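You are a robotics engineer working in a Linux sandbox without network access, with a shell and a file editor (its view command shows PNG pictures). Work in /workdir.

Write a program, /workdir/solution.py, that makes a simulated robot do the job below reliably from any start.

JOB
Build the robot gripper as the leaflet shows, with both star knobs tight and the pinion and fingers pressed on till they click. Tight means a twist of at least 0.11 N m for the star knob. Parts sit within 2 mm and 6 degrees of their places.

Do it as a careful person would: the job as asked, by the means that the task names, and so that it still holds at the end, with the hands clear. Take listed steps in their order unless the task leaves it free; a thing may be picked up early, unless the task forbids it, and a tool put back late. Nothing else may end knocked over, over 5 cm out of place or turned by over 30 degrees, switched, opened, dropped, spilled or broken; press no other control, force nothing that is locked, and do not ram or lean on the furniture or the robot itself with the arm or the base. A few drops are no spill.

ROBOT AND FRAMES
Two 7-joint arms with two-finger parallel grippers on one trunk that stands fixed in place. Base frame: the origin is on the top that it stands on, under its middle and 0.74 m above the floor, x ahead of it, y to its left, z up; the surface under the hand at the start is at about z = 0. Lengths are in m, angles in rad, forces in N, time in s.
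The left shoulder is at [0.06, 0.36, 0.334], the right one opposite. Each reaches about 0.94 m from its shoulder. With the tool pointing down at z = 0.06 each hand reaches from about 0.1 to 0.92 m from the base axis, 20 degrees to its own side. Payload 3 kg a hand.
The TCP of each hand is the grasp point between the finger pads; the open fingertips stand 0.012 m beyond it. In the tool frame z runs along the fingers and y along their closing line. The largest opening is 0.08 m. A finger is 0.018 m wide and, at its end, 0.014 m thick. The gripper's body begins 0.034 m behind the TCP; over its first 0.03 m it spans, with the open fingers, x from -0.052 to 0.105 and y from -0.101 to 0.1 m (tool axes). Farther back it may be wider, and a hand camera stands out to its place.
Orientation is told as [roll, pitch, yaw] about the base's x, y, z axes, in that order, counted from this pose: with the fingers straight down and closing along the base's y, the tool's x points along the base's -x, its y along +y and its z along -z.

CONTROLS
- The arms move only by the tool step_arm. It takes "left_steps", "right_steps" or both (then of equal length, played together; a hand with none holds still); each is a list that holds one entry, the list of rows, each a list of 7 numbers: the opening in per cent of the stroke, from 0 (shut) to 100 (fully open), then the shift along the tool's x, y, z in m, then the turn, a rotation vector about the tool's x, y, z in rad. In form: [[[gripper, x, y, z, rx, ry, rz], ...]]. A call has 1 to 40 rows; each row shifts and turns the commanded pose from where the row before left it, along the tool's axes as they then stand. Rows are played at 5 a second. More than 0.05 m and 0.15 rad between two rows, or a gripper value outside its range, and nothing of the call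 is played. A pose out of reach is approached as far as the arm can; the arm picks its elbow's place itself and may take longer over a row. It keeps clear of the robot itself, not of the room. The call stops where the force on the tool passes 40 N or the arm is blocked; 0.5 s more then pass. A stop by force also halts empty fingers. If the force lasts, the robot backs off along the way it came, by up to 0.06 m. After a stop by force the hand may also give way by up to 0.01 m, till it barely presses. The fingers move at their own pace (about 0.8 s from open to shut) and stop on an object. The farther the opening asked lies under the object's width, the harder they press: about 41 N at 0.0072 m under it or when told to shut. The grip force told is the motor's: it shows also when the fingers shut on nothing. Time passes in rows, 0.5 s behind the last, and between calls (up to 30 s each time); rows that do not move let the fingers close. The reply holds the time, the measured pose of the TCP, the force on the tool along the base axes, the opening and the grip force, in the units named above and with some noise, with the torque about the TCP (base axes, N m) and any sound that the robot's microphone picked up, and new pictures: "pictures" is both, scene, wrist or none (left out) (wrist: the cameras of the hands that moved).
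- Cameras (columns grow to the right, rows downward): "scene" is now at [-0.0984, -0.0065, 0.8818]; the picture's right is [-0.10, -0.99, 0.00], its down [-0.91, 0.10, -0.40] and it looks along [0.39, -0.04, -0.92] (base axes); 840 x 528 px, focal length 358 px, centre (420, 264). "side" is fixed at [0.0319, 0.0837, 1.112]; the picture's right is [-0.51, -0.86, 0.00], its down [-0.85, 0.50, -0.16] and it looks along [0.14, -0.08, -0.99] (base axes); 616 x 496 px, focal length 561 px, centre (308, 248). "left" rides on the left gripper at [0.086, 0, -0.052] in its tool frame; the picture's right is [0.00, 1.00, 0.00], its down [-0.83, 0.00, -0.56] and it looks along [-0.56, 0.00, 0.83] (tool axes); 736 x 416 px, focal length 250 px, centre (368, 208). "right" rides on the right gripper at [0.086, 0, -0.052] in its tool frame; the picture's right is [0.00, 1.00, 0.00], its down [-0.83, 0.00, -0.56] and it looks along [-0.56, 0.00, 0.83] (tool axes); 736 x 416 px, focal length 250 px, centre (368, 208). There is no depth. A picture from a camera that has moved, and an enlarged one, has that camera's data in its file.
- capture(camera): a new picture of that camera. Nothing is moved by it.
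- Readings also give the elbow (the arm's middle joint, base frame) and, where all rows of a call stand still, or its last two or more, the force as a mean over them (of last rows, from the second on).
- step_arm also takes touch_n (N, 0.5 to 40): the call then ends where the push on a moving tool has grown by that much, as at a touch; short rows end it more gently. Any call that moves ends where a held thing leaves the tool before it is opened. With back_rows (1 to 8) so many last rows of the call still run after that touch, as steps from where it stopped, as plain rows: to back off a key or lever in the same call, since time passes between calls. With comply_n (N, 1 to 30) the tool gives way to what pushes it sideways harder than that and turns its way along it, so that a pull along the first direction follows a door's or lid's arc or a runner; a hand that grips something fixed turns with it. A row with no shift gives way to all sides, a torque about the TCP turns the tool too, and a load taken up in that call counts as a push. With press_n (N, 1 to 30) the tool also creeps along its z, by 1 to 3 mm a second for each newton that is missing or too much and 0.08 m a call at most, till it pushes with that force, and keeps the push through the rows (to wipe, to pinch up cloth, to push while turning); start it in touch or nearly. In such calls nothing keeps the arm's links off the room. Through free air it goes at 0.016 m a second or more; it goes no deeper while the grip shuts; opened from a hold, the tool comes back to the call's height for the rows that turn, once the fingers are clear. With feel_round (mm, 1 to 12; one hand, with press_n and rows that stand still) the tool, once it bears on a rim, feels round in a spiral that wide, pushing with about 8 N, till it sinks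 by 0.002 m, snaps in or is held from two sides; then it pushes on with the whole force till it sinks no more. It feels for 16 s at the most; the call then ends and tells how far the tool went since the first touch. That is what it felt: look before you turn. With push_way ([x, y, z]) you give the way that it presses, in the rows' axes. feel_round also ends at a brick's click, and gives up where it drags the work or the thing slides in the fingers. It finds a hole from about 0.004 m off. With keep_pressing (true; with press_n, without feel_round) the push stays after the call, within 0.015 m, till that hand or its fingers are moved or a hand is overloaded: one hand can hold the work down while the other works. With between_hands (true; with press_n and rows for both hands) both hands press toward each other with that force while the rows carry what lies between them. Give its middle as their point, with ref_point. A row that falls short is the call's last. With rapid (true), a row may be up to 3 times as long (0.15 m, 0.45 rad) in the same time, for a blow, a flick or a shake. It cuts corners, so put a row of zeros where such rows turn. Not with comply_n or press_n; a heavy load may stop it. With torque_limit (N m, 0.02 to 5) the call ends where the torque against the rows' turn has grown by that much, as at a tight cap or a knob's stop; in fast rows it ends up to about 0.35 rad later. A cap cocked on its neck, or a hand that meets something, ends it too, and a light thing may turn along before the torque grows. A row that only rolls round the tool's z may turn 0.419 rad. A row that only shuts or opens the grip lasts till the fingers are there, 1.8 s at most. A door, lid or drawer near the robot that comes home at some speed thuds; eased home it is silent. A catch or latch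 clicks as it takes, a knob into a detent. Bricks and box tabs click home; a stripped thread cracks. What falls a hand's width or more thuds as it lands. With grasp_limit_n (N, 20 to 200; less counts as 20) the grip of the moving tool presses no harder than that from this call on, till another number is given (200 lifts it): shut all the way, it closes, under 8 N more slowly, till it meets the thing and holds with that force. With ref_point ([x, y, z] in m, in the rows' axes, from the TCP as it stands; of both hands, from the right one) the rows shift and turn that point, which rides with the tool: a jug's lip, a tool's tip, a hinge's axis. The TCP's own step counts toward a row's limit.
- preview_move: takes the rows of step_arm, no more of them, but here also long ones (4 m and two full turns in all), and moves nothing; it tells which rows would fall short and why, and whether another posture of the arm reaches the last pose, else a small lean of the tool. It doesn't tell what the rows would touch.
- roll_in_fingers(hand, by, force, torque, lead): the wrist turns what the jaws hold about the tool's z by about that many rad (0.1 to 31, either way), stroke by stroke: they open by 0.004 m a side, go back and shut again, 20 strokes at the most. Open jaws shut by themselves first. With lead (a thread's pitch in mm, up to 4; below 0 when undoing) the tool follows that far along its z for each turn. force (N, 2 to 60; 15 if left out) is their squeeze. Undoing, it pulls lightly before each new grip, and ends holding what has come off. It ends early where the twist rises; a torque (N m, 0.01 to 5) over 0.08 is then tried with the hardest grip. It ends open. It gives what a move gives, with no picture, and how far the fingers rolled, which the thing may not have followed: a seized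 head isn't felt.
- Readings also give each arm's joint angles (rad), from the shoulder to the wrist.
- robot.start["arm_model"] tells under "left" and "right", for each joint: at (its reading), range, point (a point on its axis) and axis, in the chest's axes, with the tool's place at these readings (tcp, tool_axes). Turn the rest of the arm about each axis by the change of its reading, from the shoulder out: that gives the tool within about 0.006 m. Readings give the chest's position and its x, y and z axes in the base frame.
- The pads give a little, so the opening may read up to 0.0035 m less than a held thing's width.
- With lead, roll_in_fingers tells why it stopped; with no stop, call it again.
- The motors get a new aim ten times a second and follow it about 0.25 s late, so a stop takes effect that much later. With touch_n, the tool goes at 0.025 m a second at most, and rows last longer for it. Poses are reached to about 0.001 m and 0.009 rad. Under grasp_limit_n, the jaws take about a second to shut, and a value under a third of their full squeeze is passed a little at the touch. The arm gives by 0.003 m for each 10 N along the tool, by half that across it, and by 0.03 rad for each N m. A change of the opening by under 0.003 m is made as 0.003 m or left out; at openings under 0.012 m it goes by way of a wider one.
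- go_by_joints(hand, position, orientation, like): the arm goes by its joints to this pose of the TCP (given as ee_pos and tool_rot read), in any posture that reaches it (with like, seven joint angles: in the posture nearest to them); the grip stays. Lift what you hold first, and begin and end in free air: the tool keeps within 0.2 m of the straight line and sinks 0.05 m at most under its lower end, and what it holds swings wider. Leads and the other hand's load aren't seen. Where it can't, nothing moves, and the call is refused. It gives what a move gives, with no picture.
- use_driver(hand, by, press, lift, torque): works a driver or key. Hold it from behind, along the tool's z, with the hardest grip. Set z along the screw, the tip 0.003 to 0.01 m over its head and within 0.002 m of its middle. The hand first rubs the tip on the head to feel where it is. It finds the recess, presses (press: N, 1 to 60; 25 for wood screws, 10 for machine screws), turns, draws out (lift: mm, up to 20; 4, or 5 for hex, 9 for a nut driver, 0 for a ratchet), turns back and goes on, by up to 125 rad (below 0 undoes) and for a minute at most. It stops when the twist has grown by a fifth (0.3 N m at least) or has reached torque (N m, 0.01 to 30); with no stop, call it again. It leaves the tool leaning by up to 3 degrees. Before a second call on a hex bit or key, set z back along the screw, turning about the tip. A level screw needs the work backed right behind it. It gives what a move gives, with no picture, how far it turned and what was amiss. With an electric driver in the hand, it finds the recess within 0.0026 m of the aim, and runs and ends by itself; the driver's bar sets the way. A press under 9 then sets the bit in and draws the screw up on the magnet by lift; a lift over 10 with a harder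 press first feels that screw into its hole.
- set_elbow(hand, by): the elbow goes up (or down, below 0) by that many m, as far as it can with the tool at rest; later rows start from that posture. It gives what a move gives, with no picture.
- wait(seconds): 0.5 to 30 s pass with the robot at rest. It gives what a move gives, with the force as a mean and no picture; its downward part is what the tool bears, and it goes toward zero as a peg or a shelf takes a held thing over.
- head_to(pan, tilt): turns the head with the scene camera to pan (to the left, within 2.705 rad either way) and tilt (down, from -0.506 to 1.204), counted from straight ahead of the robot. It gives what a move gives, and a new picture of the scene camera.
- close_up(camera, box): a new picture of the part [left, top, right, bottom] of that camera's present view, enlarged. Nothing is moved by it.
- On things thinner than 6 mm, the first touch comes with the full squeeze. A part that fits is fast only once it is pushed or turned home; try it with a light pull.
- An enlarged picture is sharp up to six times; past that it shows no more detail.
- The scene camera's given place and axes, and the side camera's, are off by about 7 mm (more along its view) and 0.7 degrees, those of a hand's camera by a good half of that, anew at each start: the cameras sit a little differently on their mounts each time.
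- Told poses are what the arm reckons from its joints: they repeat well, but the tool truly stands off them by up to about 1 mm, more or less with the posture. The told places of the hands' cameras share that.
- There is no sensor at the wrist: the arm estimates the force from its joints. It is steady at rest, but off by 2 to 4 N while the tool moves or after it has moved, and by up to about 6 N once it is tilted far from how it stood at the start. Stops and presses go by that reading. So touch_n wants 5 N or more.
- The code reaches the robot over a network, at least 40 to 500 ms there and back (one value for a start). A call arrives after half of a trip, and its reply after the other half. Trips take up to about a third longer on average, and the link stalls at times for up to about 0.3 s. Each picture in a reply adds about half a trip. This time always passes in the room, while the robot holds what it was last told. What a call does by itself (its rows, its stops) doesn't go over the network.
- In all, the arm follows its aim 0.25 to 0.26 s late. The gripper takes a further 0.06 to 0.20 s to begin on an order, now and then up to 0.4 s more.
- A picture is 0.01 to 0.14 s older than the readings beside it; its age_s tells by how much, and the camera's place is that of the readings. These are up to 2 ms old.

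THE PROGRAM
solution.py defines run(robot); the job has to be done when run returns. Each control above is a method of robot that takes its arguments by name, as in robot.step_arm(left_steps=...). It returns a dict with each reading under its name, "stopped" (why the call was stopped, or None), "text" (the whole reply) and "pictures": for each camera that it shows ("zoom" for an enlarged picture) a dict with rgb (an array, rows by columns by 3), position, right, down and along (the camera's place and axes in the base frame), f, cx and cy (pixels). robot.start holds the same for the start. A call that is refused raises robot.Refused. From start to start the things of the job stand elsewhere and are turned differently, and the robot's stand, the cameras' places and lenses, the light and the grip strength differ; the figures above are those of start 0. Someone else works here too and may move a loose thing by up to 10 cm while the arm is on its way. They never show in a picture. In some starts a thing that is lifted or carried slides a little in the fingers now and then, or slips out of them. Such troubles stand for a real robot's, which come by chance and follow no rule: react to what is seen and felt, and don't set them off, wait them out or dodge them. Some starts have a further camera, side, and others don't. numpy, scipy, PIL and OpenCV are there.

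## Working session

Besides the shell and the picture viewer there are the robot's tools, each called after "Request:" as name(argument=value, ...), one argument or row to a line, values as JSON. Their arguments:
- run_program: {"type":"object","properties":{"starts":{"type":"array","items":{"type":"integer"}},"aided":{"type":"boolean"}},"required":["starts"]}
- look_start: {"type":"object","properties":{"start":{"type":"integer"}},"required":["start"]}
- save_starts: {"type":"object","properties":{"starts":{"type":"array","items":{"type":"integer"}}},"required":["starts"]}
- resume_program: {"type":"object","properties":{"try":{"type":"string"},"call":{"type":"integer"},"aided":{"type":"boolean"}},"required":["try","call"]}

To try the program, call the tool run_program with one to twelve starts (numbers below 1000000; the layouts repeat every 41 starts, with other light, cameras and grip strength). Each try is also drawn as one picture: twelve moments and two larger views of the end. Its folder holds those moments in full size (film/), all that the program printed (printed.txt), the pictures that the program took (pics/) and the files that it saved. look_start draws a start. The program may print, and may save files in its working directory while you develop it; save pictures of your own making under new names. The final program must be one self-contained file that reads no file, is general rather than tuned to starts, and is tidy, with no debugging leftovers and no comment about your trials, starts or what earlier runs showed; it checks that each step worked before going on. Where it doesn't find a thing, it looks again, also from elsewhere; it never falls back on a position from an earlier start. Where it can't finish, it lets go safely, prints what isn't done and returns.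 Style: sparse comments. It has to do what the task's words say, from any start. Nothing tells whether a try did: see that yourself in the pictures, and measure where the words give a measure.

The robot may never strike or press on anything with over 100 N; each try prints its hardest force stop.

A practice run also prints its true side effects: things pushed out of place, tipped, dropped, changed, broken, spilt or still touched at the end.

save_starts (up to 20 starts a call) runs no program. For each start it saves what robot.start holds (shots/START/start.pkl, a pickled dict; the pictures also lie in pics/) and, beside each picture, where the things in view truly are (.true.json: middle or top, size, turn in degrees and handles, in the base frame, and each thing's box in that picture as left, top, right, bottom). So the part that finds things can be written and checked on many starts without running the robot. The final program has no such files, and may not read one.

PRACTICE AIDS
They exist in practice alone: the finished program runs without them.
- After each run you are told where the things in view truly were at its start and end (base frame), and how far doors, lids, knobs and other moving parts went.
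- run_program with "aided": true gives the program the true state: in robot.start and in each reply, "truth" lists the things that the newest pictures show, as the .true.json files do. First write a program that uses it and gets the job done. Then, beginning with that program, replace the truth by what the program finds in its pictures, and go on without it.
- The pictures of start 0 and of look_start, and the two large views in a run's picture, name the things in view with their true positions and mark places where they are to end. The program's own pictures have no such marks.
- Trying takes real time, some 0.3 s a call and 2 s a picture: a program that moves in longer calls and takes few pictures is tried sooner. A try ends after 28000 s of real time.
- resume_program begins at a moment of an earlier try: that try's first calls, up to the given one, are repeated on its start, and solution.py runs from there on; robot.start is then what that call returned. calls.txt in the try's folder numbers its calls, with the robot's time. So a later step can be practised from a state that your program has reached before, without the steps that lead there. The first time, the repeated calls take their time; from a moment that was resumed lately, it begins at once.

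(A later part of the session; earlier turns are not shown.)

Request:
run_program(
  starts=[73,74,75,76,77,78,79,80,126,110,106,105],
  aided=true,
)

```text
start 73: the program ran to its end; ended at 1718 s after 681 calls; force stops 0; side effects: none; picture: runs/034_start73/film.png
truly, at the start (base frame, m): gripper body middle [0.362, 0.178, 0.03], turned 51.0 degrees; servo middle [0.336, 0.317, 0.021], turned 156.0 degrees; slotted cover middle [0.427, -0.149, 0.015], turned -86.0 degrees; toothed rack middle [0.074, 0.224, 0.018], turned 173.0 degrees; spacer middle [0.105, 0.059, 0.009], turned -135.0 degrees; finger tip middle [0.225, -0.073, 0.014], turned 159.0 degrees; toothed rack middle [0.47, 0.168, 0.018], turned -98.0 degrees; spacer middle [0.349, 0.378, 0.009], turned 177.0 degrees; finger tip middle [0.224, 0.094, 0.014], turned 130.0 degrees; pinion middle [0.462, 0.312, 0.004], turned -57.0 degrees; star knob middle [0.215, 0.16, 0.007], turned 134.0 degrees; gripper finger middle [0.415, 0.04, 0.007], turned 6.0 degrees; star knob middle [0.304, -0.299, 0.007], turned 68.0 degrees; gripper finger middle [0.277, -0.199, 0.007], turned 155.0 degrees; leaflet middle [0.624, 0.026, 0.133], turned -90.0 degrees; thumb nut middle [0.3, 0.56, 0.007], turned -90.0 degrees
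truly, at the end (base frame, m): gripper body middle [0.366, 0.174, 0.03], turned 50.0 degrees; servo middle [0.36, 0.167, 0.025], turned 49.0 degrees; slotted cover middle [0.366, 0.175, 0.05], turned -129.0 degrees; toothed rack middle [0.353, 0.186, 0.048], turned -130.0 degrees; spacer middle [0.325, 0.125, 0.039], turned 179.0 degrees; finger tip middle [0.384, 0.199, 0.1], turned -130.0 degrees; toothed rack middle [0.379, 0.163, 0.048], turned 50.0 degrees; spacer middle [0.407, 0.223, 0.039], turned 160.0 degrees; finger tip middle [0.349, 0.15, 0.1], turned -130.0 degrees; pinion middle [0.366, 0.174, 0.044], turned -41.0 degrees; star knob middle [0.407, 0.224, 0.059], turned -18.0 degrees; gripper finger middle [0.341, 0.157, 0.082], turned -130.0 degrees; star knob middle [0.325, 0.125, 0.059], turned 12.0 degrees; gripper finger middle [0.391, 0.192, 0.082], turned 51.0 degrees; carton of orange filament middle [0.46, -0.426, 0.105], turned -85.0 degrees; thumb nut middle [0.3, 0.56, 0.007], turned -90.0 degrees
[197] ('the spacer slid in the jaws')
[211] Lost('the spacer slipped out of the right hand')
[250] ('the cover slid in the jaws')
[265] Lost('the cover slipped out of the right hand')
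[277] ("the jaws didn't get hold of the cover")
[283] Lost("the cover isn't where it was")
[298] Lost("the body isn't where it was")
The gripper is built.

start 74: the program ran to its end; ended at 2465 s after 1079 calls; force stops 18, the hardest at 46 N; side effects: none; picture: runs/034_start74/film.png
truly, at the start (base frame, m): gripper body middle [0.09, 0.113, 0.03], turned -98.0 degrees; servo middle [0.35, 0.081, 0.021], turned 4.0 degrees; slotted cover middle [0.42, -0.123, 0.015], turned -85.0 degrees; toothed rack middle [0.269, 0.147, 0.018], turned 172.0 degrees; spacer middle [0.452, 0.233, 0.009], turned -48.0 degrees; finger tip middle [0.288, 0.07, 0.014], turned -91.0 degrees; toothed rack middle [0.267, -0.113, 0.018], turned 48.0 degrees; spacer middle [0.4, 0.14, 0.009], turned 88.0 degrees; finger tip middle [0.336, -0.003, 0.014], turned -159.0 degrees; pinion middle [0.424, 0.023, 0.004], turned 103.0 degrees; star knob middle [0.222, 0.01, 0.007], turned 174.0 degrees; gripper finger middle [0.178, -0.069, 0.007], turned -84.0 degrees; star knob middle [0.42, 0.076, 0.007], turned -131.0 degrees; gripper finger middle [0.216, -0.247, 0.007], turned -6.0 degrees; leaflet middle [0.608, 0.085, 0.133], turned -89.0 degrees; carton of orange filament middle [0.46, -0.426, 0.105], turned -85.0 degrees
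truly, at the end (base frame, m): gripper body middle [0.387, 0.157, 0.03], turned 59.0 degrees; servo middle [0.382, 0.148, 0.025], turned 59.0 degrees; slotted cover middle [0.387, 0.156, 0.05], turned -121.0 degrees; toothed rack middle [0.319, 0.303, 0.007], turned -152.0 degrees; spacer middle [0.353, 0.102, 0.039], turned 5.0 degrees; finger tip middle [0.288, 0.07, 0.014], turned -91.0 degrees; toothed rack middle [0.372, 0.166, 0.048], turned -121.0 degrees; spacer middle [0.42, 0.211, 0.039], turned 124.0 degrees; finger tip middle [0.336, -0.003, 0.014], turned -159.0 degrees; pinion middle [0.387, 0.157, 0.044], turned 82.0 degrees; star knob middle [0.42, 0.211, 0.059], turned 57.0 degrees; gripper finger middle [0.178, -0.069, 0.007], turned -84.0 degrees; star knob middle [0.353, 0.102, 0.059], turned 137.0 degrees; gripper finger middle [0.407, 0.176, 0.081], turned 60.0 degrees; carton of orange filament middle [0.46, -0.426, 0.105], turned -85.0 degrees; thumb nut middle [0.3, 0.62, 0.007], turned -90.0 degrees
[162] DROP rack [-17.   -3.5 116. ]
[164] Lost('the rack was dropped')
[268] ('no rack is to be seen')
[322] Lost("the rack isn't in its seat")
[329] Lost("the rack isn't where it was")
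[347] ("the jaws didn't get hold of the rack")
[353] ('something is in the way next to the rack')
[357] Lost("the rack isn't where it was")
[439] ('something is in the way next to the body')
[458] ('something is in the way next to the rack')
[509] ('the rack slid in the jaws')
[582] ('the cover slid in the jaws')
[850] ("the finger doesn't go home")
[865] ("the finger doesn't go home")
[872] Lost("the finger isn't in its seat")
Stopped, since the finger doesn't go home. Not done: fitting a finger, fitting a finger, fitting a tip, fitting a tip.

start 75: the program ran to its end; ended at 370 s after 190 calls; force stops 0; side effects: none; picture: runs/034_start75/film.png
truly, at the start (base frame, m): gripper body middle [0.302, -0.005, 0.03], turned -172.0 degrees; servo middle [0.371, 0.129, 0.021], turned -14.0 degrees; slotted cover middle [0.43, -0.123, 0.015], turned -92.0 degrees; toothed rack middle [0.318, 0.201, 0.018], turned -46.0 degrees; spacer middle [0.23, 0.06, 0.009], turned 172.0 degrees; finger tip middle [0.492, -0.086, 0.014], turned 43.0 degrees; toothed rack middle [0.185, 0.282, 0.018], turned 104.0 degrees; spacer middle [0.395, 0.091, 0.009], turned -87.0 degrees; finger tip middle [0.39, -0.226, 0.014], turned -148.0 degrees; pinion middle [0.1, 0.211, 0.004], turned 26.0 degrees; star knob middle [0.497, -0.168, 0.007], turned 116.0 degrees; gripper finger middle [0.048, -0.097, 0.007], turned 30.0 degrees; star knob middle [0.118, -0.132, 0.007], turned 7.0 degrees; gripper finger middle [0.13, 0.047, 0.007], turned 28.0 degrees; leaflet middle [0.627, 0.064, 0.133], turned -90.0 degrees; thumb nut middle [0.3, 0.56, 0.007], turned -90.0 degrees
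truly, at the end (base frame, m): gripper body middle [0.32, -0.02, 0.03], turned 90.0 degrees; servo middle [0.32, -0.03, 0.025], turned 90.0 degrees; slotted cover middle [0.43, -0.123, 0.015], turned -92.0 degrees; toothed rack middle [0.318, 0.201, 0.018], turned -46.0 degrees; spacer middle [0.23, 0.06, 0.009], turned 172.0 degrees; finger tip middle [0.492, -0.086, 0.014], turned 43.0 degrees; toothed rack middle [0.38, 0.274, 0.018], turned 89.0 degrees; spacer middle [0.395, 0.091, 0.009], turned -87.0 degrees; finger tip middle [0.39, -0.226, 0.014], turned -148.0 degrees; pinion middle [0.141, 0.28, 0.004], turned 34.0 degrees; star knob middle [0.497, -0.168, 0.007], turned 116.0 degrees; gripper finger middle [0.048, -0.097, 0.007], turned 30.0 degrees; star knob middle [0.118, -0.132, 0.007], turned 7.0 degrees; gripper finger middle [0.13, 0.047, 0.007], turned 28.0 degrees; carton of orange filament middle [0.46, -0.426, 0.105], turned -85.0 degrees; thumb nut middle [0.3, 0.56, 0.007], turned -90.0 degrees
[80] ("the jaws didn't get hold of the pinion")
[86] Lost("the pinion isn't where it was")
[110] Lost('no hand gets to the pinion')
[120] Lost('no hand gets to the pinion')
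Stopped, since no hand gets to the pinion. Not done: fitting a pinion, fitting a rack, fitting a rack, fitting a spacer, fitting a spacer, fitting a cover, fitting a knob, tightening a knob, fitting a knob, tightening a knob, fitting a finger, fitting a finger, fitting a tip, fitting a tip.

start 76: the program ran to its end; ended at 1656 s after 1070 calls; force stops 0; side effects: none; picture: runs/034_start76/film.png
truly, at the start (base frame, m): gripper body middle [0.159, 0.006, 0.03], turned -42.0 degrees; servo middle [0.379, 0.078, 0.021], turned 109.0 degrees; slotted cover middle [0.42, -0.135, 0.015], turned -86.0 degrees; toothed rack middle [0.468, 0.087, 0.018], turned 127.0 degrees; spacer middle [0.499, -0.117, 0.009], turned 58.0 degrees; finger tip middle [0.296, -0.215, 0.014], turned -42.0 degrees; toothed rack middle [0.304, 0.158, 0.018], turned 30.0 degrees; spacer middle [0.135, 0.148, 0.009], turned -7.0 degrees; finger tip middle [0.276, -0.287, 0.014], turned 75.0 degrees; pinion middle [0.391, 0.235, 0.004], turned -57.0 degrees; star knob middle [0.359, -0.025, 0.007], turned 74.0 degrees; gripper finger middle [0.146, -0.125, 0.007], turned -61.0 degrees; star knob middle [0.217, -0.189, 0.007], turned 11.0 degrees; gripper finger middle [0.316, -0.102, 0.007], turned -81.0 degrees; leaflet middle [0.634, 0.055, 0.133], turned -90.0 degrees; carton of orange filament middle [0.46, -0.426, 0.105], turned -85.0 degrees
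truly, at the end (base frame, m): gripper body middle [0.239, -0.04, 0.03], turned 89.0 degrees; servo middle [0.253, -0.052, 0.042], turned 58.0 degrees; slotted cover middle [0.42, -0.135, 0.015], turned -86.0 degrees; toothed rack middle [0.468, 0.087, 0.018], turned 127.0 degrees; spacer middle [0.499, -0.117, 0.009], turned 58.0 degrees; finger tip middle [0.296, -0.215, 0.014], turned -42.0 degrees; toothed rack middle [0.304, 0.158, 0.018], turned 30.0 degrees; spacer middle [0.135, 0.148, 0.009], turned -7.0 degrees; finger tip middle [0.276, -0.287, 0.014], turned 75.0 degrees; pinion middle [0.391, 0.235, 0.004], turned -57.0 degrees; star knob middle [0.359, -0.025, 0.007], turned 74.0 degrees; gripper finger middle [0.146, -0.125, 0.007], turned -61.0 degrees; star knob middle [0.217, -0.189, 0.007], turned 11.0 degrees; gripper finger middle [0.316, -0.102, 0.007], turned -81.0 degrees; carton of orange filament middle [0.46, -0.426, 0.105], turned -85.0 degrees; thumb nut middle [0.3, 0.56, 0.007], turned -90.0 degrees
[76] DROP servo [  5.5  12.1 102.9]
[78] Lost('the servo was dropped')
[139] Lost('no hand gets to the servo')
[231] ('no servo is to be seen')
[291] Lost('no hand gets to the servo')
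[385] ('no servo is to be seen')
Stopped, since no hand gets to the servo. Not done: fitting a servo, fitting a pinion, fitting a rack, fitting a rack, fitting a spacer, fitting a spacer, fitting a cover, fitting a knob, tightening a knob, fitting a knob, tightening a knob, fitting a finger, fitting a finger, fitting a tip, fitting a tip.

start 77: the program crashed; ended at 2906 s after 1314 calls; force stops 1, the hardest at 40 N; side effects: none; picture: runs/034_start77/film.png
truly, at the start (base frame, m): gripper body middle [0.275, 0.218, 0.03], turned -89.0 degrees; servo middle [0.433, 0.083, 0.021], turned 75.0 degrees; slotted cover middle [0.425, -0.135, 0.015], turned -90.0 degrees; toothed rack middle [0.361, 0.12, 0.018], turned -135.0 degrees; spacer middle [0.491, -0.087, 0.009], turned 26.0 degrees; finger tip middle [0.343, -0.028, 0.014], turned -65.0 degrees; toothed rack middle [0.243, 0.415, 0.018], turned -56.0 degrees; spacer middle [0.297, -0.013, 0.009], turned 155.0 degrees; finger tip middle [0.099, -0.023, 0.014], turned -176.0 degrees; pinion middle [0.162, 0.09, 0.004], turned -175.0 degrees; star knob middle [0.227, -0.055, 0.007], turned -142.0 degrees; gripper finger middle [0.28, -0.151, 0.007], turned 122.0 degrees; star knob middle [0.36, 0.044, 0.007], turned 179.0 degrees; gripper finger middle [0.046, -0.207, 0.007], turned 173.0 degrees; leaflet middle [0.624, 0.05, 0.133], turned -90.0 degrees; thumb nut middle [0.3, 0.56, 0.007], turned -90.0 degrees
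truly, at the end (base frame, m): 
rm finds no free way')
[53] ('the left arm finds no free way')
[164] DROP rack [ -8.9  -3.4 114.8]
[166] Lost('the rack was dropped')
[269] ("the jaws didn't get hold of the knob")
[275] Lost("the knob isn't where it was")
[297] DROP over seat knob
[386] DROP knob [-21.5  11.4 116.7]
[388] Lost('the knob was dropped')
[524] ('no way was found to take a knob')
[645] ('no way was found to take a knob')
Traceback (most recent call last):
  File "solution.py", line 2422, in run
    trouble = job.persist(step)
  File "solution.py", line 2385, in persist
    step()
    ~~~~^^
  File "solution.py", line 2284, in fit
    self.mount(n)
    ~~~~~~~~~~^^^
  File "solution.py", line 2208, in mount
    arm = self.fetch(n)
  File "solution.py", line 2088, in fetch
    elif not any(self.shift(t, partial(self.prospect, t, choices)) for t in things):
             ~~~^^^^^^^^^^^^^^^^^^^^^^^^^^^^^^^^^^^^^^^^^^^^^^^^^^^^^^^^^^^^^^^^^^^
  File "solution.py", line 2088, in <genexpr>
    elif not any(self.shift(t, partial(self.prospect, t, choices)) for t in things):
                 ~~~~~~~~~~^^^^^^^^^^^^^^^^^^^^^^^^^^^^^^^^^^^^^^^
  File "solution.py", line 1746, in shift
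    if plan and self.take(plan[0]):
                ~~~~~~~~~^^^^^^^^^
  File "solution.py", line 1774, in take
    close = self.approach(pick)
  File "solution.py", line 1756, in approach
    steep = self.identify(arm, thing)
  File "solution.py", line 1510, in identify
    view = arm.look(thing.points(), 0.016 + thing.source.slack if thing.source else 0.012)
  File "solution.py", line 1227, in look
    return self.view(self.link.zoom(self.hand, corner, size))
                     ~~~~~~~~~~~~~~^^^^^^^^^^^^^^^^^^^^^^^^^
  File "solution.py", line 1077, in zoom
    return self.call("close_up", camera=camera, box=[*corner.tolist(), *(corner + size).tolist()])["pictures"]["zoom"]
           ~~~~~~~~~^^^^^^^^^^^^^^^^^^^^^^^^^^^^^^^^^^^^^^^^^^^^^^^^^^^^^^^^^^^^^^^^^^^^^^^^^^^^^^
  File "solution.py", line 1073, in call
    trace(control, arguments, reply)  #DEV
    ~~~~~^^^^^^^^^^^^^^^^^^^^^^^^^^^
  File "solution.py", line 2451, in trace
    if _S["calls"] > _S["cap"]: raise SystemError("too many calls")
                                ^^^^^^^^^^^^^^^^^^^^^^^^^^^^^^^^^^^
SystemError: too many calls

start 78: the program crashed; ended at 1729 s after 1301 calls; force stops 0; side effects: none; picture: runs/034_start78/film.png
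truly, at the start (base frame, m): gripper body middle [0.277, -0.094, 0.03], turned -105.0 degrees; servo middle [0.231, 0.079, 0.021], turned -75.0 degrees; slotted cover middle [0.375, -0.135, 0.015], turned -90.0 degrees; toothed rack middle [0.261, 0.312, 0.018], turned -83.0 degrees; spacer middle [0.176, 0.111, 0.009], turned -78.0 degrees; finger tip middle [0.092, 0.048, 0.014], turned -101.0 degrees; toothed rack middle [0.217, 0.244, 0.018], turned 105.0 degrees; spacer middle [0.266, 0.136, 0.009], turned -97.0 degrees; finger tip middle [0.145, 0.0, 0.014], turned -37.0 degrees; pinion middle [0.302, 0.019, 0.004], turned 105.0 degrees; star knob middle [0.345, 0.183, 0.007], turned 179.0 degrees; gripper finger middle [0.103, 0.188, 0.007], turned -179.0 degrees; star knob middle [0.23, -0.294, 0.007], turned 82.0 degrees; gripper finger middle [0.163, -0.128, 0.007], turned 109.0 degrees; leaflet middle [0.564, -0.038, 0.133], turned -89.0 degrees; carton of orange filament middle [0.41, -0.426, 0.105], turned -85.0 degrees
truly, at the end (base frame, m): gripper body middle [0.418, 0.282, 0.03], turned -119.0 degrees; servo middle [0.422, 0.291, 0.025], turned -119.0 degrees; slotted cover middle [0.375, -0.135, 0.015], turned -90.0 degrees; toothed rack middle [0.402, 0.291, 0.048], turned -119.0 degrees; spacer middle [0.176, 0.111, 0.009], turned -78.0 degrees; finger tip middle [0.092, 0.048, 0.014], turned -101.0 degrees; toothed rack middle [0.404, 0.273, 0.066], turned 61.0 degrees; spacer middle [0.266, 0.136, 0.009], turned -97.0 degrees; finger tip middle [0.145, 0.0, 0.014], turned -37.0 degrees; pinion middle [0.418, 0.282, 0.044], turned 151.0 degrees; star knob middle [0.345, 0.183, 0.007], turned 179.0 degrees; gripper finger middle [0.103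, 0.188, 0.007], turned -179.0 degrees; star knob middle [0.23, -0.294, 0.007], turned 82.0 degrees; gripper finger middle [0.163, -0.128, 0.007], turned 109.0 degrees; screw box middle [0.06, -0.825, 0.016], turned -96.0 degrees; printed camera mount middle [0.155, -0.83, 0.018], turned -82.0 degrees
[87] DROP pinion [-16.9   4.6 101. ]
[89] Lost('the pinion was dropped')
[208] DROP rack [ 14.1  -8.3 114.3]
[210] Lost('the rack was dropped')
[307] ('no rack is to be seen')
[407] ('no rack is to be seen')
Traceback (most recent call last):
  File "solution.py", line 2422, in run
    trouble = job.persist(step)
  File "solution.py", line 2385, in persist
    step()
    ~~~~^^
  File "solution.py", line 2284, in fit
    self.mount(n)
    ~~~~~~~~~~^^^
  File "solution.py", line 2208, in mount
    arm = self.fetch(n)
  File "solution.py", line 2083, in fetch
    self.seek(kind)
    ~~~~~~~~~^^^^^^
  File "solution.py", line 1938, in seek
    self.search(kind, near if place is None else place)
    ~~~~~~~~~~~^^^^^^^^^^^^^^^^^^^^^^^^^^^^^^^^^^^^^^^^
  File "solution.py", line 1496, in search
    self.scan(camera, view, cells, [kind])
    ~~~~~~~~~^^^^^^^^^^^^^^^^^^^^^^^^^^^^^
  File "solution.py", line 1427, in scan
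    picture = self.link.zoom(camera, corners[best], size)
  File "solution.py", line 1077, in zoom
    return self.call("close_up", camera=camera, box=[*corner.tolist(), *(corner + size).tolist()])["pictures"]["zoom"]
           ~~~~~~~~~^^^^^^^^^^^^^^^^^^^^^^^^^^^^^^^^^^^^^^^^^^^^^^^^^^^^^^^^^^^^^^^^^^^^^^^^^^^^^^
  File "solution.py", line 1073, in call
    trace(control, arguments, reply)  #DEV
    ~~~~~^^^^^^^^^^^^^^^^^^^^^^^^^^^
  File "solution.py", line 2451, in trace
    if _S["calls"] > _S["cap"]: raise SystemError("too many calls")
                                ^^^^^^^^^^^^^^^^^^^^^^^^^^^^^^^^^^^
SystemError: too many calls

start 79: the program ran to its end; ended at 659 s after 316 calls; force stops 0; side effects: none; picture: runs/034_start79/film.png
truly, at the start (base frame, m): gripper body middle [0.101, -0.168, 0.03], turned 72.0 degrees; servo middle [0.282, -0.342, 0.021], turned 108.0 degrees; slotted cover middle [0.425, -0.335, 0.015], turned -90.0 degrees; toothed rack middle [0.411, -0.01, 0.018], turned -87.0 degrees; spacer middle [0.372, -0.254, 0.009], turned 20.0 degrees; finger tip middle [0.291, -0.066, 0.014], turned -18.0 degrees; toothed rack middle [0.162, 0.134, 0.018], turned 97.0 degrees; spacer middle [0.237, -0.095, 0.009], turned -89.0 degrees; finger tip middle [0.327, -0.167, 0.014], turned -1.0 degrees; pinion middle [0.326, 0.024, 0.004], turned -136.0 degrees; star knob middle [0.346, -0.109, 0.007], turned -89.0 degrees; gripper finger middle [0.311, -0.227, 0.007], turned 133.0 degrees; star knob middle [0.307, -0.122, 0.007], turned 10.0 degrees; gripper finger middle [0.355, -0.329, 0.007], turned 6.0 degrees; leaflet middle [0.581, -0.186, 0.133], turned -85.0 degrees; carton of orange filament middle [0.46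, -0.626, 0.105], turned -85.0 degrees
truly, at the end (base frame, m): gripper body middle [0.034, -0.15, 0.028], turned 83.0 degrees; servo middle [0.282, -0.342, 0.021], turned 108.0 degrees; slotted cover middle [0.425, -0.335, 0.015], turned -90.0 degrees; toothed rack middle [0.411, -0.01, 0.018], turned -87.0 degrees; spacer middle [0.372, -0.254, 0.009], turned 20.0 degrees; finger tip middle [0.291, -0.066, 0.014], turned -18.0 degrees; toothed rack middle [0.162, 0.134, 0.018], turned 97.0 degrees; spacer middle [0.237, -0.095, 0.009], turned -89.0 degrees; finger tip middle [0.327, -0.167, 0.014], turned -1.0 degrees; pinion middle [0.326, 0.024, 0.004], turned -136.0 degrees; star knob middle [0.346, -0.109, 0.007], turned -89.0 degrees; gripper finger middle [0.311, -0.227, 0.007], turned 133.0 degrees; star knob middle [0.307, -0.122, 0.007], turned 10.0 degrees; gripper finger middle [0.355, -0.329, 0.007], turned 6.0 degrees; carton of orange filament middle [0.46, -0.626, 0.105], turned -85.0 degrees; carton of grey filament middle [0.46, -0.62, 0.035], turned -92.0 degrees
[41] Lost('the body slipped out of the right hand')
[57] Lost("the body isn't where it was")
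[79] Lost("the body isn't where it was")
[97] ('the right arm finds no free way')
Stopped, since the body isn't where it was. Not done: finding the kit, fitting a servo, fitting a pinion, fitting a rack, fitting a rack, fitting a spacer, fitting a spacer, fitting a cover, fitting a knob, tightening a knob, fitting a knob, tightening a knob, fitting a finger, fitting a finger, fitting a tip, fitting a tip.

start 80: the program ran to its end; ended at 1609 s after 577 calls; force stops 0; side effects: none; picture: runs/034_start80/film.png
truly, at the start (base frame, m): gripper body middle [0.312, -0.108, 0.03], turned 84.0 degrees; servo middle [0.33, -0.245, 0.021], turned 118.0 degrees; slotted cover middle [0.425, -0.285, 0.015], turned -90.0 degrees; toothed rack middle [0.152, -0.176, 0.018], turned 72.0 degrees; spacer middle [0.321, 0.073, 0.009], turned 139.0 degrees; finger tip middle [0.376, -0.018, 0.014], turned 160.0 degrees; toothed rack middle [0.227, 0.19, 0.018], turned 91.0 degrees; spacer middle [0.203, -0.034, 0.009], turned 110.0 degrees; finger tip middle [0.372, -0.398, 0.014], turned 106.0 degrees; pinion middle [0.47, 0.153, 0.004], turned -37.0 degrees; star knob middle [0.392, -0.066, 0.007], turned 89.0 degrees; gripper finger middle [0.206, -0.372, 0.007], turned -54.0 degrees; star knob middle [0.199, -0.232, 0.007], turned -174.0 degrees; gripper finger middle [0.165, -0.103, 0.007], turned -85.0 degrees; leaflet middle [0.604, -0.075, 0.133], turned -91.0 degrees; carton of orange filament middle [0.46, -0.576, 0.105], turned -85.0 degrees
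truly, at the end (base frame, m): gripper body middle [0.279, -0.061, 0.03], turned 87.0 degrees; servo middle [0.279, -0.071, 0.025], turned 87.0 degrees; slotted cover middle [0.279, -0.061, 0.05], turned -93.0 degrees; toothed rack middle [0.296, -0.062, 0.048], turned 87.0 degrees; spacer middle [0.281, 0.003, 0.039], turned 114.0 degrees; finger tip middle [0.278, -0.031, 0.1], turned -93.0 degrees; toothed rack middle [0.262, -0.061, 0.048], turned -93.0 degrees; spacer middle [0.276, -0.125, 0.039], turned 85.0 degrees; finger tip middle [0.279, -0.092, 0.1], turned 87.0 degrees; pinion middle [0.279, -0.061, 0.044], turned -48.0 degrees; star knob middle [0.282, 0.003, 0.059], turned 41.0 degrees; gripper finger middle [0.27, -0.091, 0.082], turned -93.0 degrees; star knob middle [0.276, -0.125, 0.059], turned -112.0 degrees; gripper finger middle [0.288, -0.031, 0.082], turned 87.0 degrees; carton of orange filament middle [0.46, -0.576, 0.105], turned -85.0 degrees; carton of grey filament middle [0.46, -0.57, 0.035], turned -92.0 degrees
[197] DROP over seat cover
[493] DROP over seat finger
[527] DROP over seat tip
The gripper is built.

start 126: the program ran to its end; ended at 1755 s after 703 calls; force stops 0; side effects: none; picture: runs/034_start126/film.png
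truly, at the start (base frame, m): gripper body middle [0.308, 0.126, 0.03], turned -63.0 degrees; servo middle [0.162, 0.24, 0.021], turned -105.0 degrees; slotted cover middle [0.325, -0.185, 0.015], turned -90.0 degrees; toothed rack middle [0.127, -0.047, 0.018], turned 14.0 degrees; spacer middle [0.121, 0.089, 0.009], turned 89.0 degrees; finger tip middle [0.147, -0.096, 0.014], turned -129.0 degrees; toothed rack middle [0.218, 0.163, 0.018], turned 95.0 degrees; spacer middle [0.222, 0.073, 0.009], turned -134.0 degrees; finger tip middle [0.386, -0.249, 0.014], turned 136.0 degrees; pinion middle [0.057, 0.185, 0.004], turned -104.0 degrees; star knob middle [0.127, 0.018, 0.007], turned 169.0 degrees; gripper finger middle [0.202, -0.165, 0.007], turned 44.0 degrees; star knob middle [0.288, -0.001, 0.007], turned -129.0 degrees; gripper finger middle [0.267, -0.212, 0.007], turned 93.0 degrees; leaflet middle [0.532, -0.083, 0.133], turned -91.0 degrees; leaflet middle [0.509, 0.76, 0.133], turned -90.0 degrees
truly, at the end (base frame, m): gripper body middle [0.319, 0.139, 0.03], turned -91.0 degrees; servo middle [0.32, 0.149, 0.025], turned -91.0 degrees; slotted cover middle [0.319, 0.139, 0.05], turned -91.0 degrees; toothed rack middle [0.302, 0.14, 0.048], turned -91.0 degrees; spacer middle [0.321, 0.203, 0.039], turned 37.0 degrees; finger tip middle [0.321, 0.11, 0.1], turned -91.0 degrees; toothed rack middle [0.337, 0.139, 0.048], turned 89.0 degrees; spacer middle [0.319, 0.075, 0.039], turned -157.0 degrees; finger tip middle [0.318, 0.169, 0.1], turned -91.0 degrees; pinion middle [0.32, 0.139, 0.044], turned -159.0 degrees; star knob middle [0.32, 0.203, 0.059], turned -74.0 degrees; gripper finger middle [0.311, 0.109, 0.082], turned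 -91.0 degrees; star knob middle [0.318, 0.075, 0.059], turned 138.0 degrees; gripper finger middle [0.328, 0.169, 0.082], turned 89.0 degrees; carton of orange filament middle [0.36, -0.476, 0.105], turned -85.0 degrees; carton of grey filament middle [0.36, -0.47, 0.035], turned -92.0 degrees
[36] Lost('the body slipped out of the left hand')
[135] ('the rack slid in the jaws')
[210] ('the spacer slid in the jaws')
[505] DROP finger [-16.   -6.5 143.9]
[507] Lost('the finger was dropped')
[581] Lost('the finger slipped out of the left hand')
The gripper is built.

start 110: the program crashed; ended at 2503 s after 1301 calls; force stops 6, the hardest at 40 N; side effects: gr rack1 is still touched; picture: runs/034_start110/film.png
truly, at the start (base frame, m): gripper body middle [0.304, 0.157, 0.03], turned 73.0 degrees; servo middle [0.112, 0.025, 0.021], turned -21.0 degrees; slotted cover middle [0.321, -0.235, 0.015], turned -91.0 degrees; toothed rack middle [0.401, 0.183, 0.018], turned -110.0 degrees; spacer middle [0.082, 0.156, 0.009], turned -53.0 degrees; finger tip middle [0.184, -0.092, 0.014], turned -119.0 degrees; toothed rack middle [0.292, 0.008, 0.018], turned 4.0 degrees; spacer middle [0.276, -0.038, 0.009], turned -136.0 degrees; finger tip middle [0.153, -0.209, 0.014], turned -146.0 degrees; pinion middle [0.107, -0.175, 0.004], turned -57.0 degrees; star knob middle [0.17, -0.15, 0.007], turned -35.0 degrees; gripper finger middle [0.011, -0.142, 0.007], turned -93.0 degrees; star knob middle [0.128, -0.063, 0.007], turned 157.0 degrees; gripper finger middle [0.252, -0.11, 0.007], turned -136.0 degrees; leaflet middle [0.533, -0.083, 0.133], turned -90.0 degrees
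truly, at the end (base frame, m): gripper body middle [0.304, 0.158, 0.03], turned 73.0 degrees; servo middle [0.301, 0.149, 0.025], turned 73.0 degrees; slotted cover middle [0.321, -0.235, 0.015], turned -91.0 degrees; toothed rack middle [0.321, 0.153, 0.048], turned 73.0 degrees; spacer middle [0.082, 0.156, 0.009], turned -53.0 degrees; finger tip middle [0.184, -0.092, 0.014], turned -119.0 degrees; toothed rack middle [0.46, 0.301, 0.015], turned 151.0 degrees; spacer middle [0.276, -0.038, 0.009], turned -136.0 degrees; finger tip middle [0.153, -0.209, 0.014], turned -146.0 degrees; pinion middle [0.304, 0.158, 0.045], turned -15.0 degrees; star knob middle [0.17, -0.15, 0.007], turned -35.0 degrees; gripper finger middle [0.011, -0.142, 0.007], turned -93.0 degrees; star knob middle [0.128, -0.063, 0.007], turned 157.0 degrees; gripper finger middle [0.252, -0.11, 0.007], turned -136.0 degrees; carton of orange filament middle [0.36, -0.526, 0.105], turned -85.0 degrees; gearbox cover middle [0.3, 0.575, 0.012], turned -85.0 degrees
[160] DROP rack [-11.  -10.6 115.3]
[162] Lost('the rack was dropped')
[335] ('no way was found to take a rack')
[456] ('no way was found to take a rack')
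Traceback (most recent call last):
  File "solution.py", line 2422, in run
    trouble = job.persist(step)
  File "solution.py", line 2385, in persist
    step()
    ~~~~^^
  File "solution.py", line 2284, in fit
    self.mount(n)
    ~~~~~~~~~~^^^
  File "solution.py", line 2208, in mount
    arm = self.fetch(n)
  File "solution.py", line 2088, in fetch
    elif not any(self.shift(t, partial(self.prospect, t, choices)) for t in things):
             ~~~^^^^^^^^^^^^^^^^^^^^^^^^^^^^^^^^^^^^^^^^^^^^^^^^^^^^^^^^^^^^^^^^^^^
  File "solution.py", line 2088, in <genexpr>
    elif not any(self.shift(t, partial(self.prospect, t, choices)) for t in things):
                 ~~~~~~~~~~^^^^^^^^^^^^^^^^^^^^^^^^^^^^^^^^^^^^^^^
  File "solution.py", line 1747, in shift
    self.put_down(plan[0].arm, plan[0].grip, *plan[1:])
    ~~~~~~~~~~~~~^^^^^^^^^^^^^^^^^^^^^^^^^^^^^^^^^^^^^^
  File "solution.py", line 1850, in put_down
    arm.play(arm.line(arm.aim, top, 0.02) + arm.line(top, near, 0.005), touch_n=10)
    ~~~~~~~~^^^^^^^^^^^^^^^^^^^^^^^^^^^^^^^^^^^^^^^^^^^^^^^^^^^^^^^^^^^^^^^^^^^^^^^
  File "solution.py", line 1114, in play
    reply = self.link.call("step_arm", **{f"{self.hand}_steps": [rows]}, **options)
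  File "solution.py", line 1073, in call
    trace(control, arguments, reply)  #DEV
    ~~~~~^^^^^^^^^^^^^^^^^^^^^^^^^^^
  File "solution.py", line 2451, in trace
    if _S["calls"] > _S["cap"]: raise SystemError("too many calls")
                                ^^^^^^^^^^^^^^^^^^^^^^^^^^^^^^^^^^^
SystemError: too many calls

start 106: the program ran to its end; ended at 2027 s after 733 calls; force stops 2, the hardest at 40 N; side effects: none; picture: runs/034_start106/film.png
truly, at the start (base frame, m): gripper body middle [0.147, 0.16, 0.03], turned -132.0 degrees; servo middle [0.267, 0.292, 0.021], turned -1.0 degrees; slotted cover middle [0.432, -0.124, 0.015], turned -91.0 degrees; toothed rack middle [0.279, 0.054, 0.018], turned 63.0 degrees; spacer middle [0.365, 0.086, 0.009], turned -44.0 degrees; finger tip middle [0.193, -0.021, 0.014], turned 73.0 degrees; toothed rack middle [0.315, -0.051, 0.018], turned 103.0 degrees; spacer middle [0.348, 0.185, 0.009], turned -87.0 degrees; finger tip middle [0.379, 0.007, 0.014], turned -103.0 degrees; pinion middle [0.338, 0.3, 0.004], turned 39.0 degrees; star knob middle [0.201, -0.116, 0.007], turned -133.0 degrees; gripper finger middle [0.261, -0.209, 0.007], turned -32.0 degrees; star knob middle [0.319, 0.124, 0.007], turned 93.0 degrees; gripper finger middle [0.103, -0.205, 0.007], turned 54.0 degrees; leaflet middle [0.589, -0.07, 0.133], turned -93.0 degrees; thumb nut middle [0.3, 0.56, 0.007], turned -90.0 degrees
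truly, at the end (base frame, m): gripper body middle [0.422, 0.201, 0.03], turned 90.0 degrees; servo middle [0.423, 0.191, 0.025], turned 90.0 degrees; slotted cover middle [0.422, 0.201, 0.05], turned -90.0 degrees; toothed rack middle [0.405, 0.2, 0.048], turned -90.0 degrees; spacer middle [0.423, 0.265, 0.039], turned -44.0 degrees; finger tip middle [0.423, 0.17, 0.1], turned 89.0 degrees; toothed rack middle [0.439, 0.201, 0.048], turned 90.0 degrees; spacer middle [0.421, 0.137, 0.039], turned -119.0 degrees; finger tip middle [0.42, 0.231, 0.1], turned -90.0 degrees; pinion middle [0.423, 0.201, 0.044], turned 112.0 degrees; star knob middle [0.422, 0.137, 0.059], turned -150.0 degrees; gripper finger middle [0.414, 0.17, 0.082], turned -91.0 degrees; star knob middle [0.423, 0.265, 0.059], turned -47.0 degrees; gripper finger middle [0.43, 0.231, 0.082], turned 90.0 degrees; carton of orange filament middle [0.46, -0.426, 0.105], turned -85.0 degrees; thumb nut middle [0.3, 0.56, 0.007], turned -90.0 degrees
[93] DROP pinion [-29.1   2.1 100.5]
[95] Lost('the pinion was dropped')
[205] ('the spacer slid in the jaws')
[223] ('the spacer slid in the jaws')
[275] ("the spacer doesn't go in")
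[440] DROP knob [-13.8   1.8 116.7]
[442] Lost('the knob was dropped')
[618] DROP finger [ 28.5   8.3 143.9]
[620] Lost('the finger was dropped')
[702] DROP over seat tip
The gripper is built.

start 105: the program ran to its end; ended at 2317 s after 845 calls; force stops 0; side effects: none; picture: runs/034_start105/film.png
truly, at the start (base frame, m): gripper body middle [0.313, -0.098, 0.03], turned -10.0 degrees; servo middle [0.264, 0.061, 0.021], turned -43.0 degrees; slotted cover middle [0.425, -0.235, 0.015], turned -90.0 degrees; toothed rack middle [0.104, 0.187, 0.018], turned 100.0 degrees; spacer middle [0.384, -0.024, 0.009], turned -8.0 degrees; finger tip middle [0.456, -0.128, 0.014], turned 141.0 degrees; toothed rack middle [0.186, 0.003, 0.018], turned -38.0 degrees; spacer middle [0.469, 0.072, 0.009], turned -174.0 degrees; finger tip middle [0.334, -0.285, 0.014], turned -72.0 degrees; pinion middle [0.452, 0.13, 0.004], turned 113.0 degrees; star knob middle [0.053, -0.193, 0.007], turned -94.0 degrees; gripper finger middle [0.259, -0.264, 0.007], turned -120.0 degrees; star knob middle [0.348, 0.012, 0.007], turned 96.0 degrees; gripper finger middle [0.275, -0.358, 0.007], turned -148.0 degrees; leaflet middle [0.62, -0.052, 0.133], turned -90.0 degrees; carton of orange filament middle [0.46, -0.526, 0.105], turned -85.0 degrees
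truly, at the end (base frame, m): gripper body middle [0.367, 0.159, 0.03], turned -93.0 degrees; servo middle [0.368, 0.169, 0.025], turned -93.0 degrees; slotted cover middle [0.367, 0.159, 0.05], turned -93.0 degrees; toothed rack middle [0.385, 0.159, 0.048], turned 87.0 degrees; spacer middle [0.37, 0.223, 0.039], turned 10.0 degrees; finger tip middle [0.527, 0.203, 0.007], turned 50.0 degrees; toothed rack middle [0.35, 0.161, 0.048], turned -93.0 degrees; spacer middle [0.364, 0.095, 0.039], turned -152.0 degrees; finger tip middle [0.368, 0.13, 0.1], turned -93.0 degrees; pinion middle [0.367, 0.159, 0.044], turned -48.0 degrees; star knob middle [0.37, 0.223, 0.059], turned -10.0 degrees; gripper finger middle [0.378, 0.189, 0.082], turned 87.0 degrees; star knob middle [0.364, 0.095, 0.059], turned -124.0 degrees; gripper finger middle [0.358, 0.13, 0.082], turned -93.0 degrees; carton of orange filament middle [0.46, -0.526, 0.105], turned -85.0 degrees; gearbox cover middle [0.4, 0.575, 0.012], turned -85.0 degrees
[36] Lost('the body slipped out of the right hand')
[84] DROP pinion [ -5.2  -1.8 100.6]
[92] Lost("the pinion isn't in its seat")
[188] Lost('the rack slipped out of the right hand')
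[246] Lost("the spacer isn't where it was")
[304] ('the cover slid in the jaws')
[429] DROP knob [  5.5  -2.9 117.4]
[431] Lost('the knob was dropped')
[602] Lost('the finger slipped out of the left hand')
[692] DROP tip [-23.6  12.  174.7]
[694] Lost('the tip was dropped')
[734] Lost('no hand gets to the tip')
[757] Lost("the tip isn't where it was")
[780] ('something is in the way next to the body')
[785] ('something is in the way next to the body')
Stopped, since something is in the way next to the body. Not done: fitting a tip.
```

```bash
cd /workdir && ls && wc -l src/* && ls runs | tail -30 && ls dev
```

```text
build.py
dev
mont2.py
montage.py
old
pics
runs
shots
solution.py
src
start0
truth.py
v
    85 src/00_head.py
   119 src/10_shape.py
   123 src/15_parts.py
   175 src/20_fit.py
   247 src/25_find.py
    68 src/30_kin.py
    40 src/35_balls.py
   179 src/40_space.py
   191 src/50_arm.py
   114 src/60_rig.py
   229 src/65_scout.py
   368 src/70_handling.py
   153 src/75_plan.py
   253 src/80_build.py
    86 src/90_run.py
  2430 total
031_start64
031_start65
031_start71
031_start81
031_start85
032_start55
032_start56
032_start57
032_start58
032_start59
032_start60
032_start61
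032_start63
032_start68
032_start69
032_start70
032_start72
033_start58
034_start105
034_start106
034_start110
034_start126
034_start73
034_start74
034_start75
034_start76
034_start77
034_start78
034_start79
034_start80
allmock.sh
base.py
body.pkl
body2.pkl
diag.py
ed.py
hooks.py
lib.py
mock.py
pmodels.py
probe_data.pkl
resume.py
st.py
state66.pkl
t1.py
t10.py
t11.py
t12.py
t13.py
t14.py
t15.py
t16.py
t17.py
t18.py
t19.py
t2.py
t20.py
t21.py
t22.py
t23.py
t24.py
t25.py
t26.py
t3.py
t30.py
t31.py
t32.py
t33.py
t34.py
t35.py
t36.py
t37.py
t38.py
t39.py
t4.py
t40.py
t41.py
t42.py
t43.py
t44.py
t45.py
t46.py
t47.py
t5.py
t6.py
t7.py
t8.py
t9.py
tr.py
tri.py
util.py
x0.py
x1.py
x10.py
x2.py
x3.py
x4.py
x4s.py
x5.py
x6.py
x7.py
x8.py
x9.py
xdrop.py
xres.py
```

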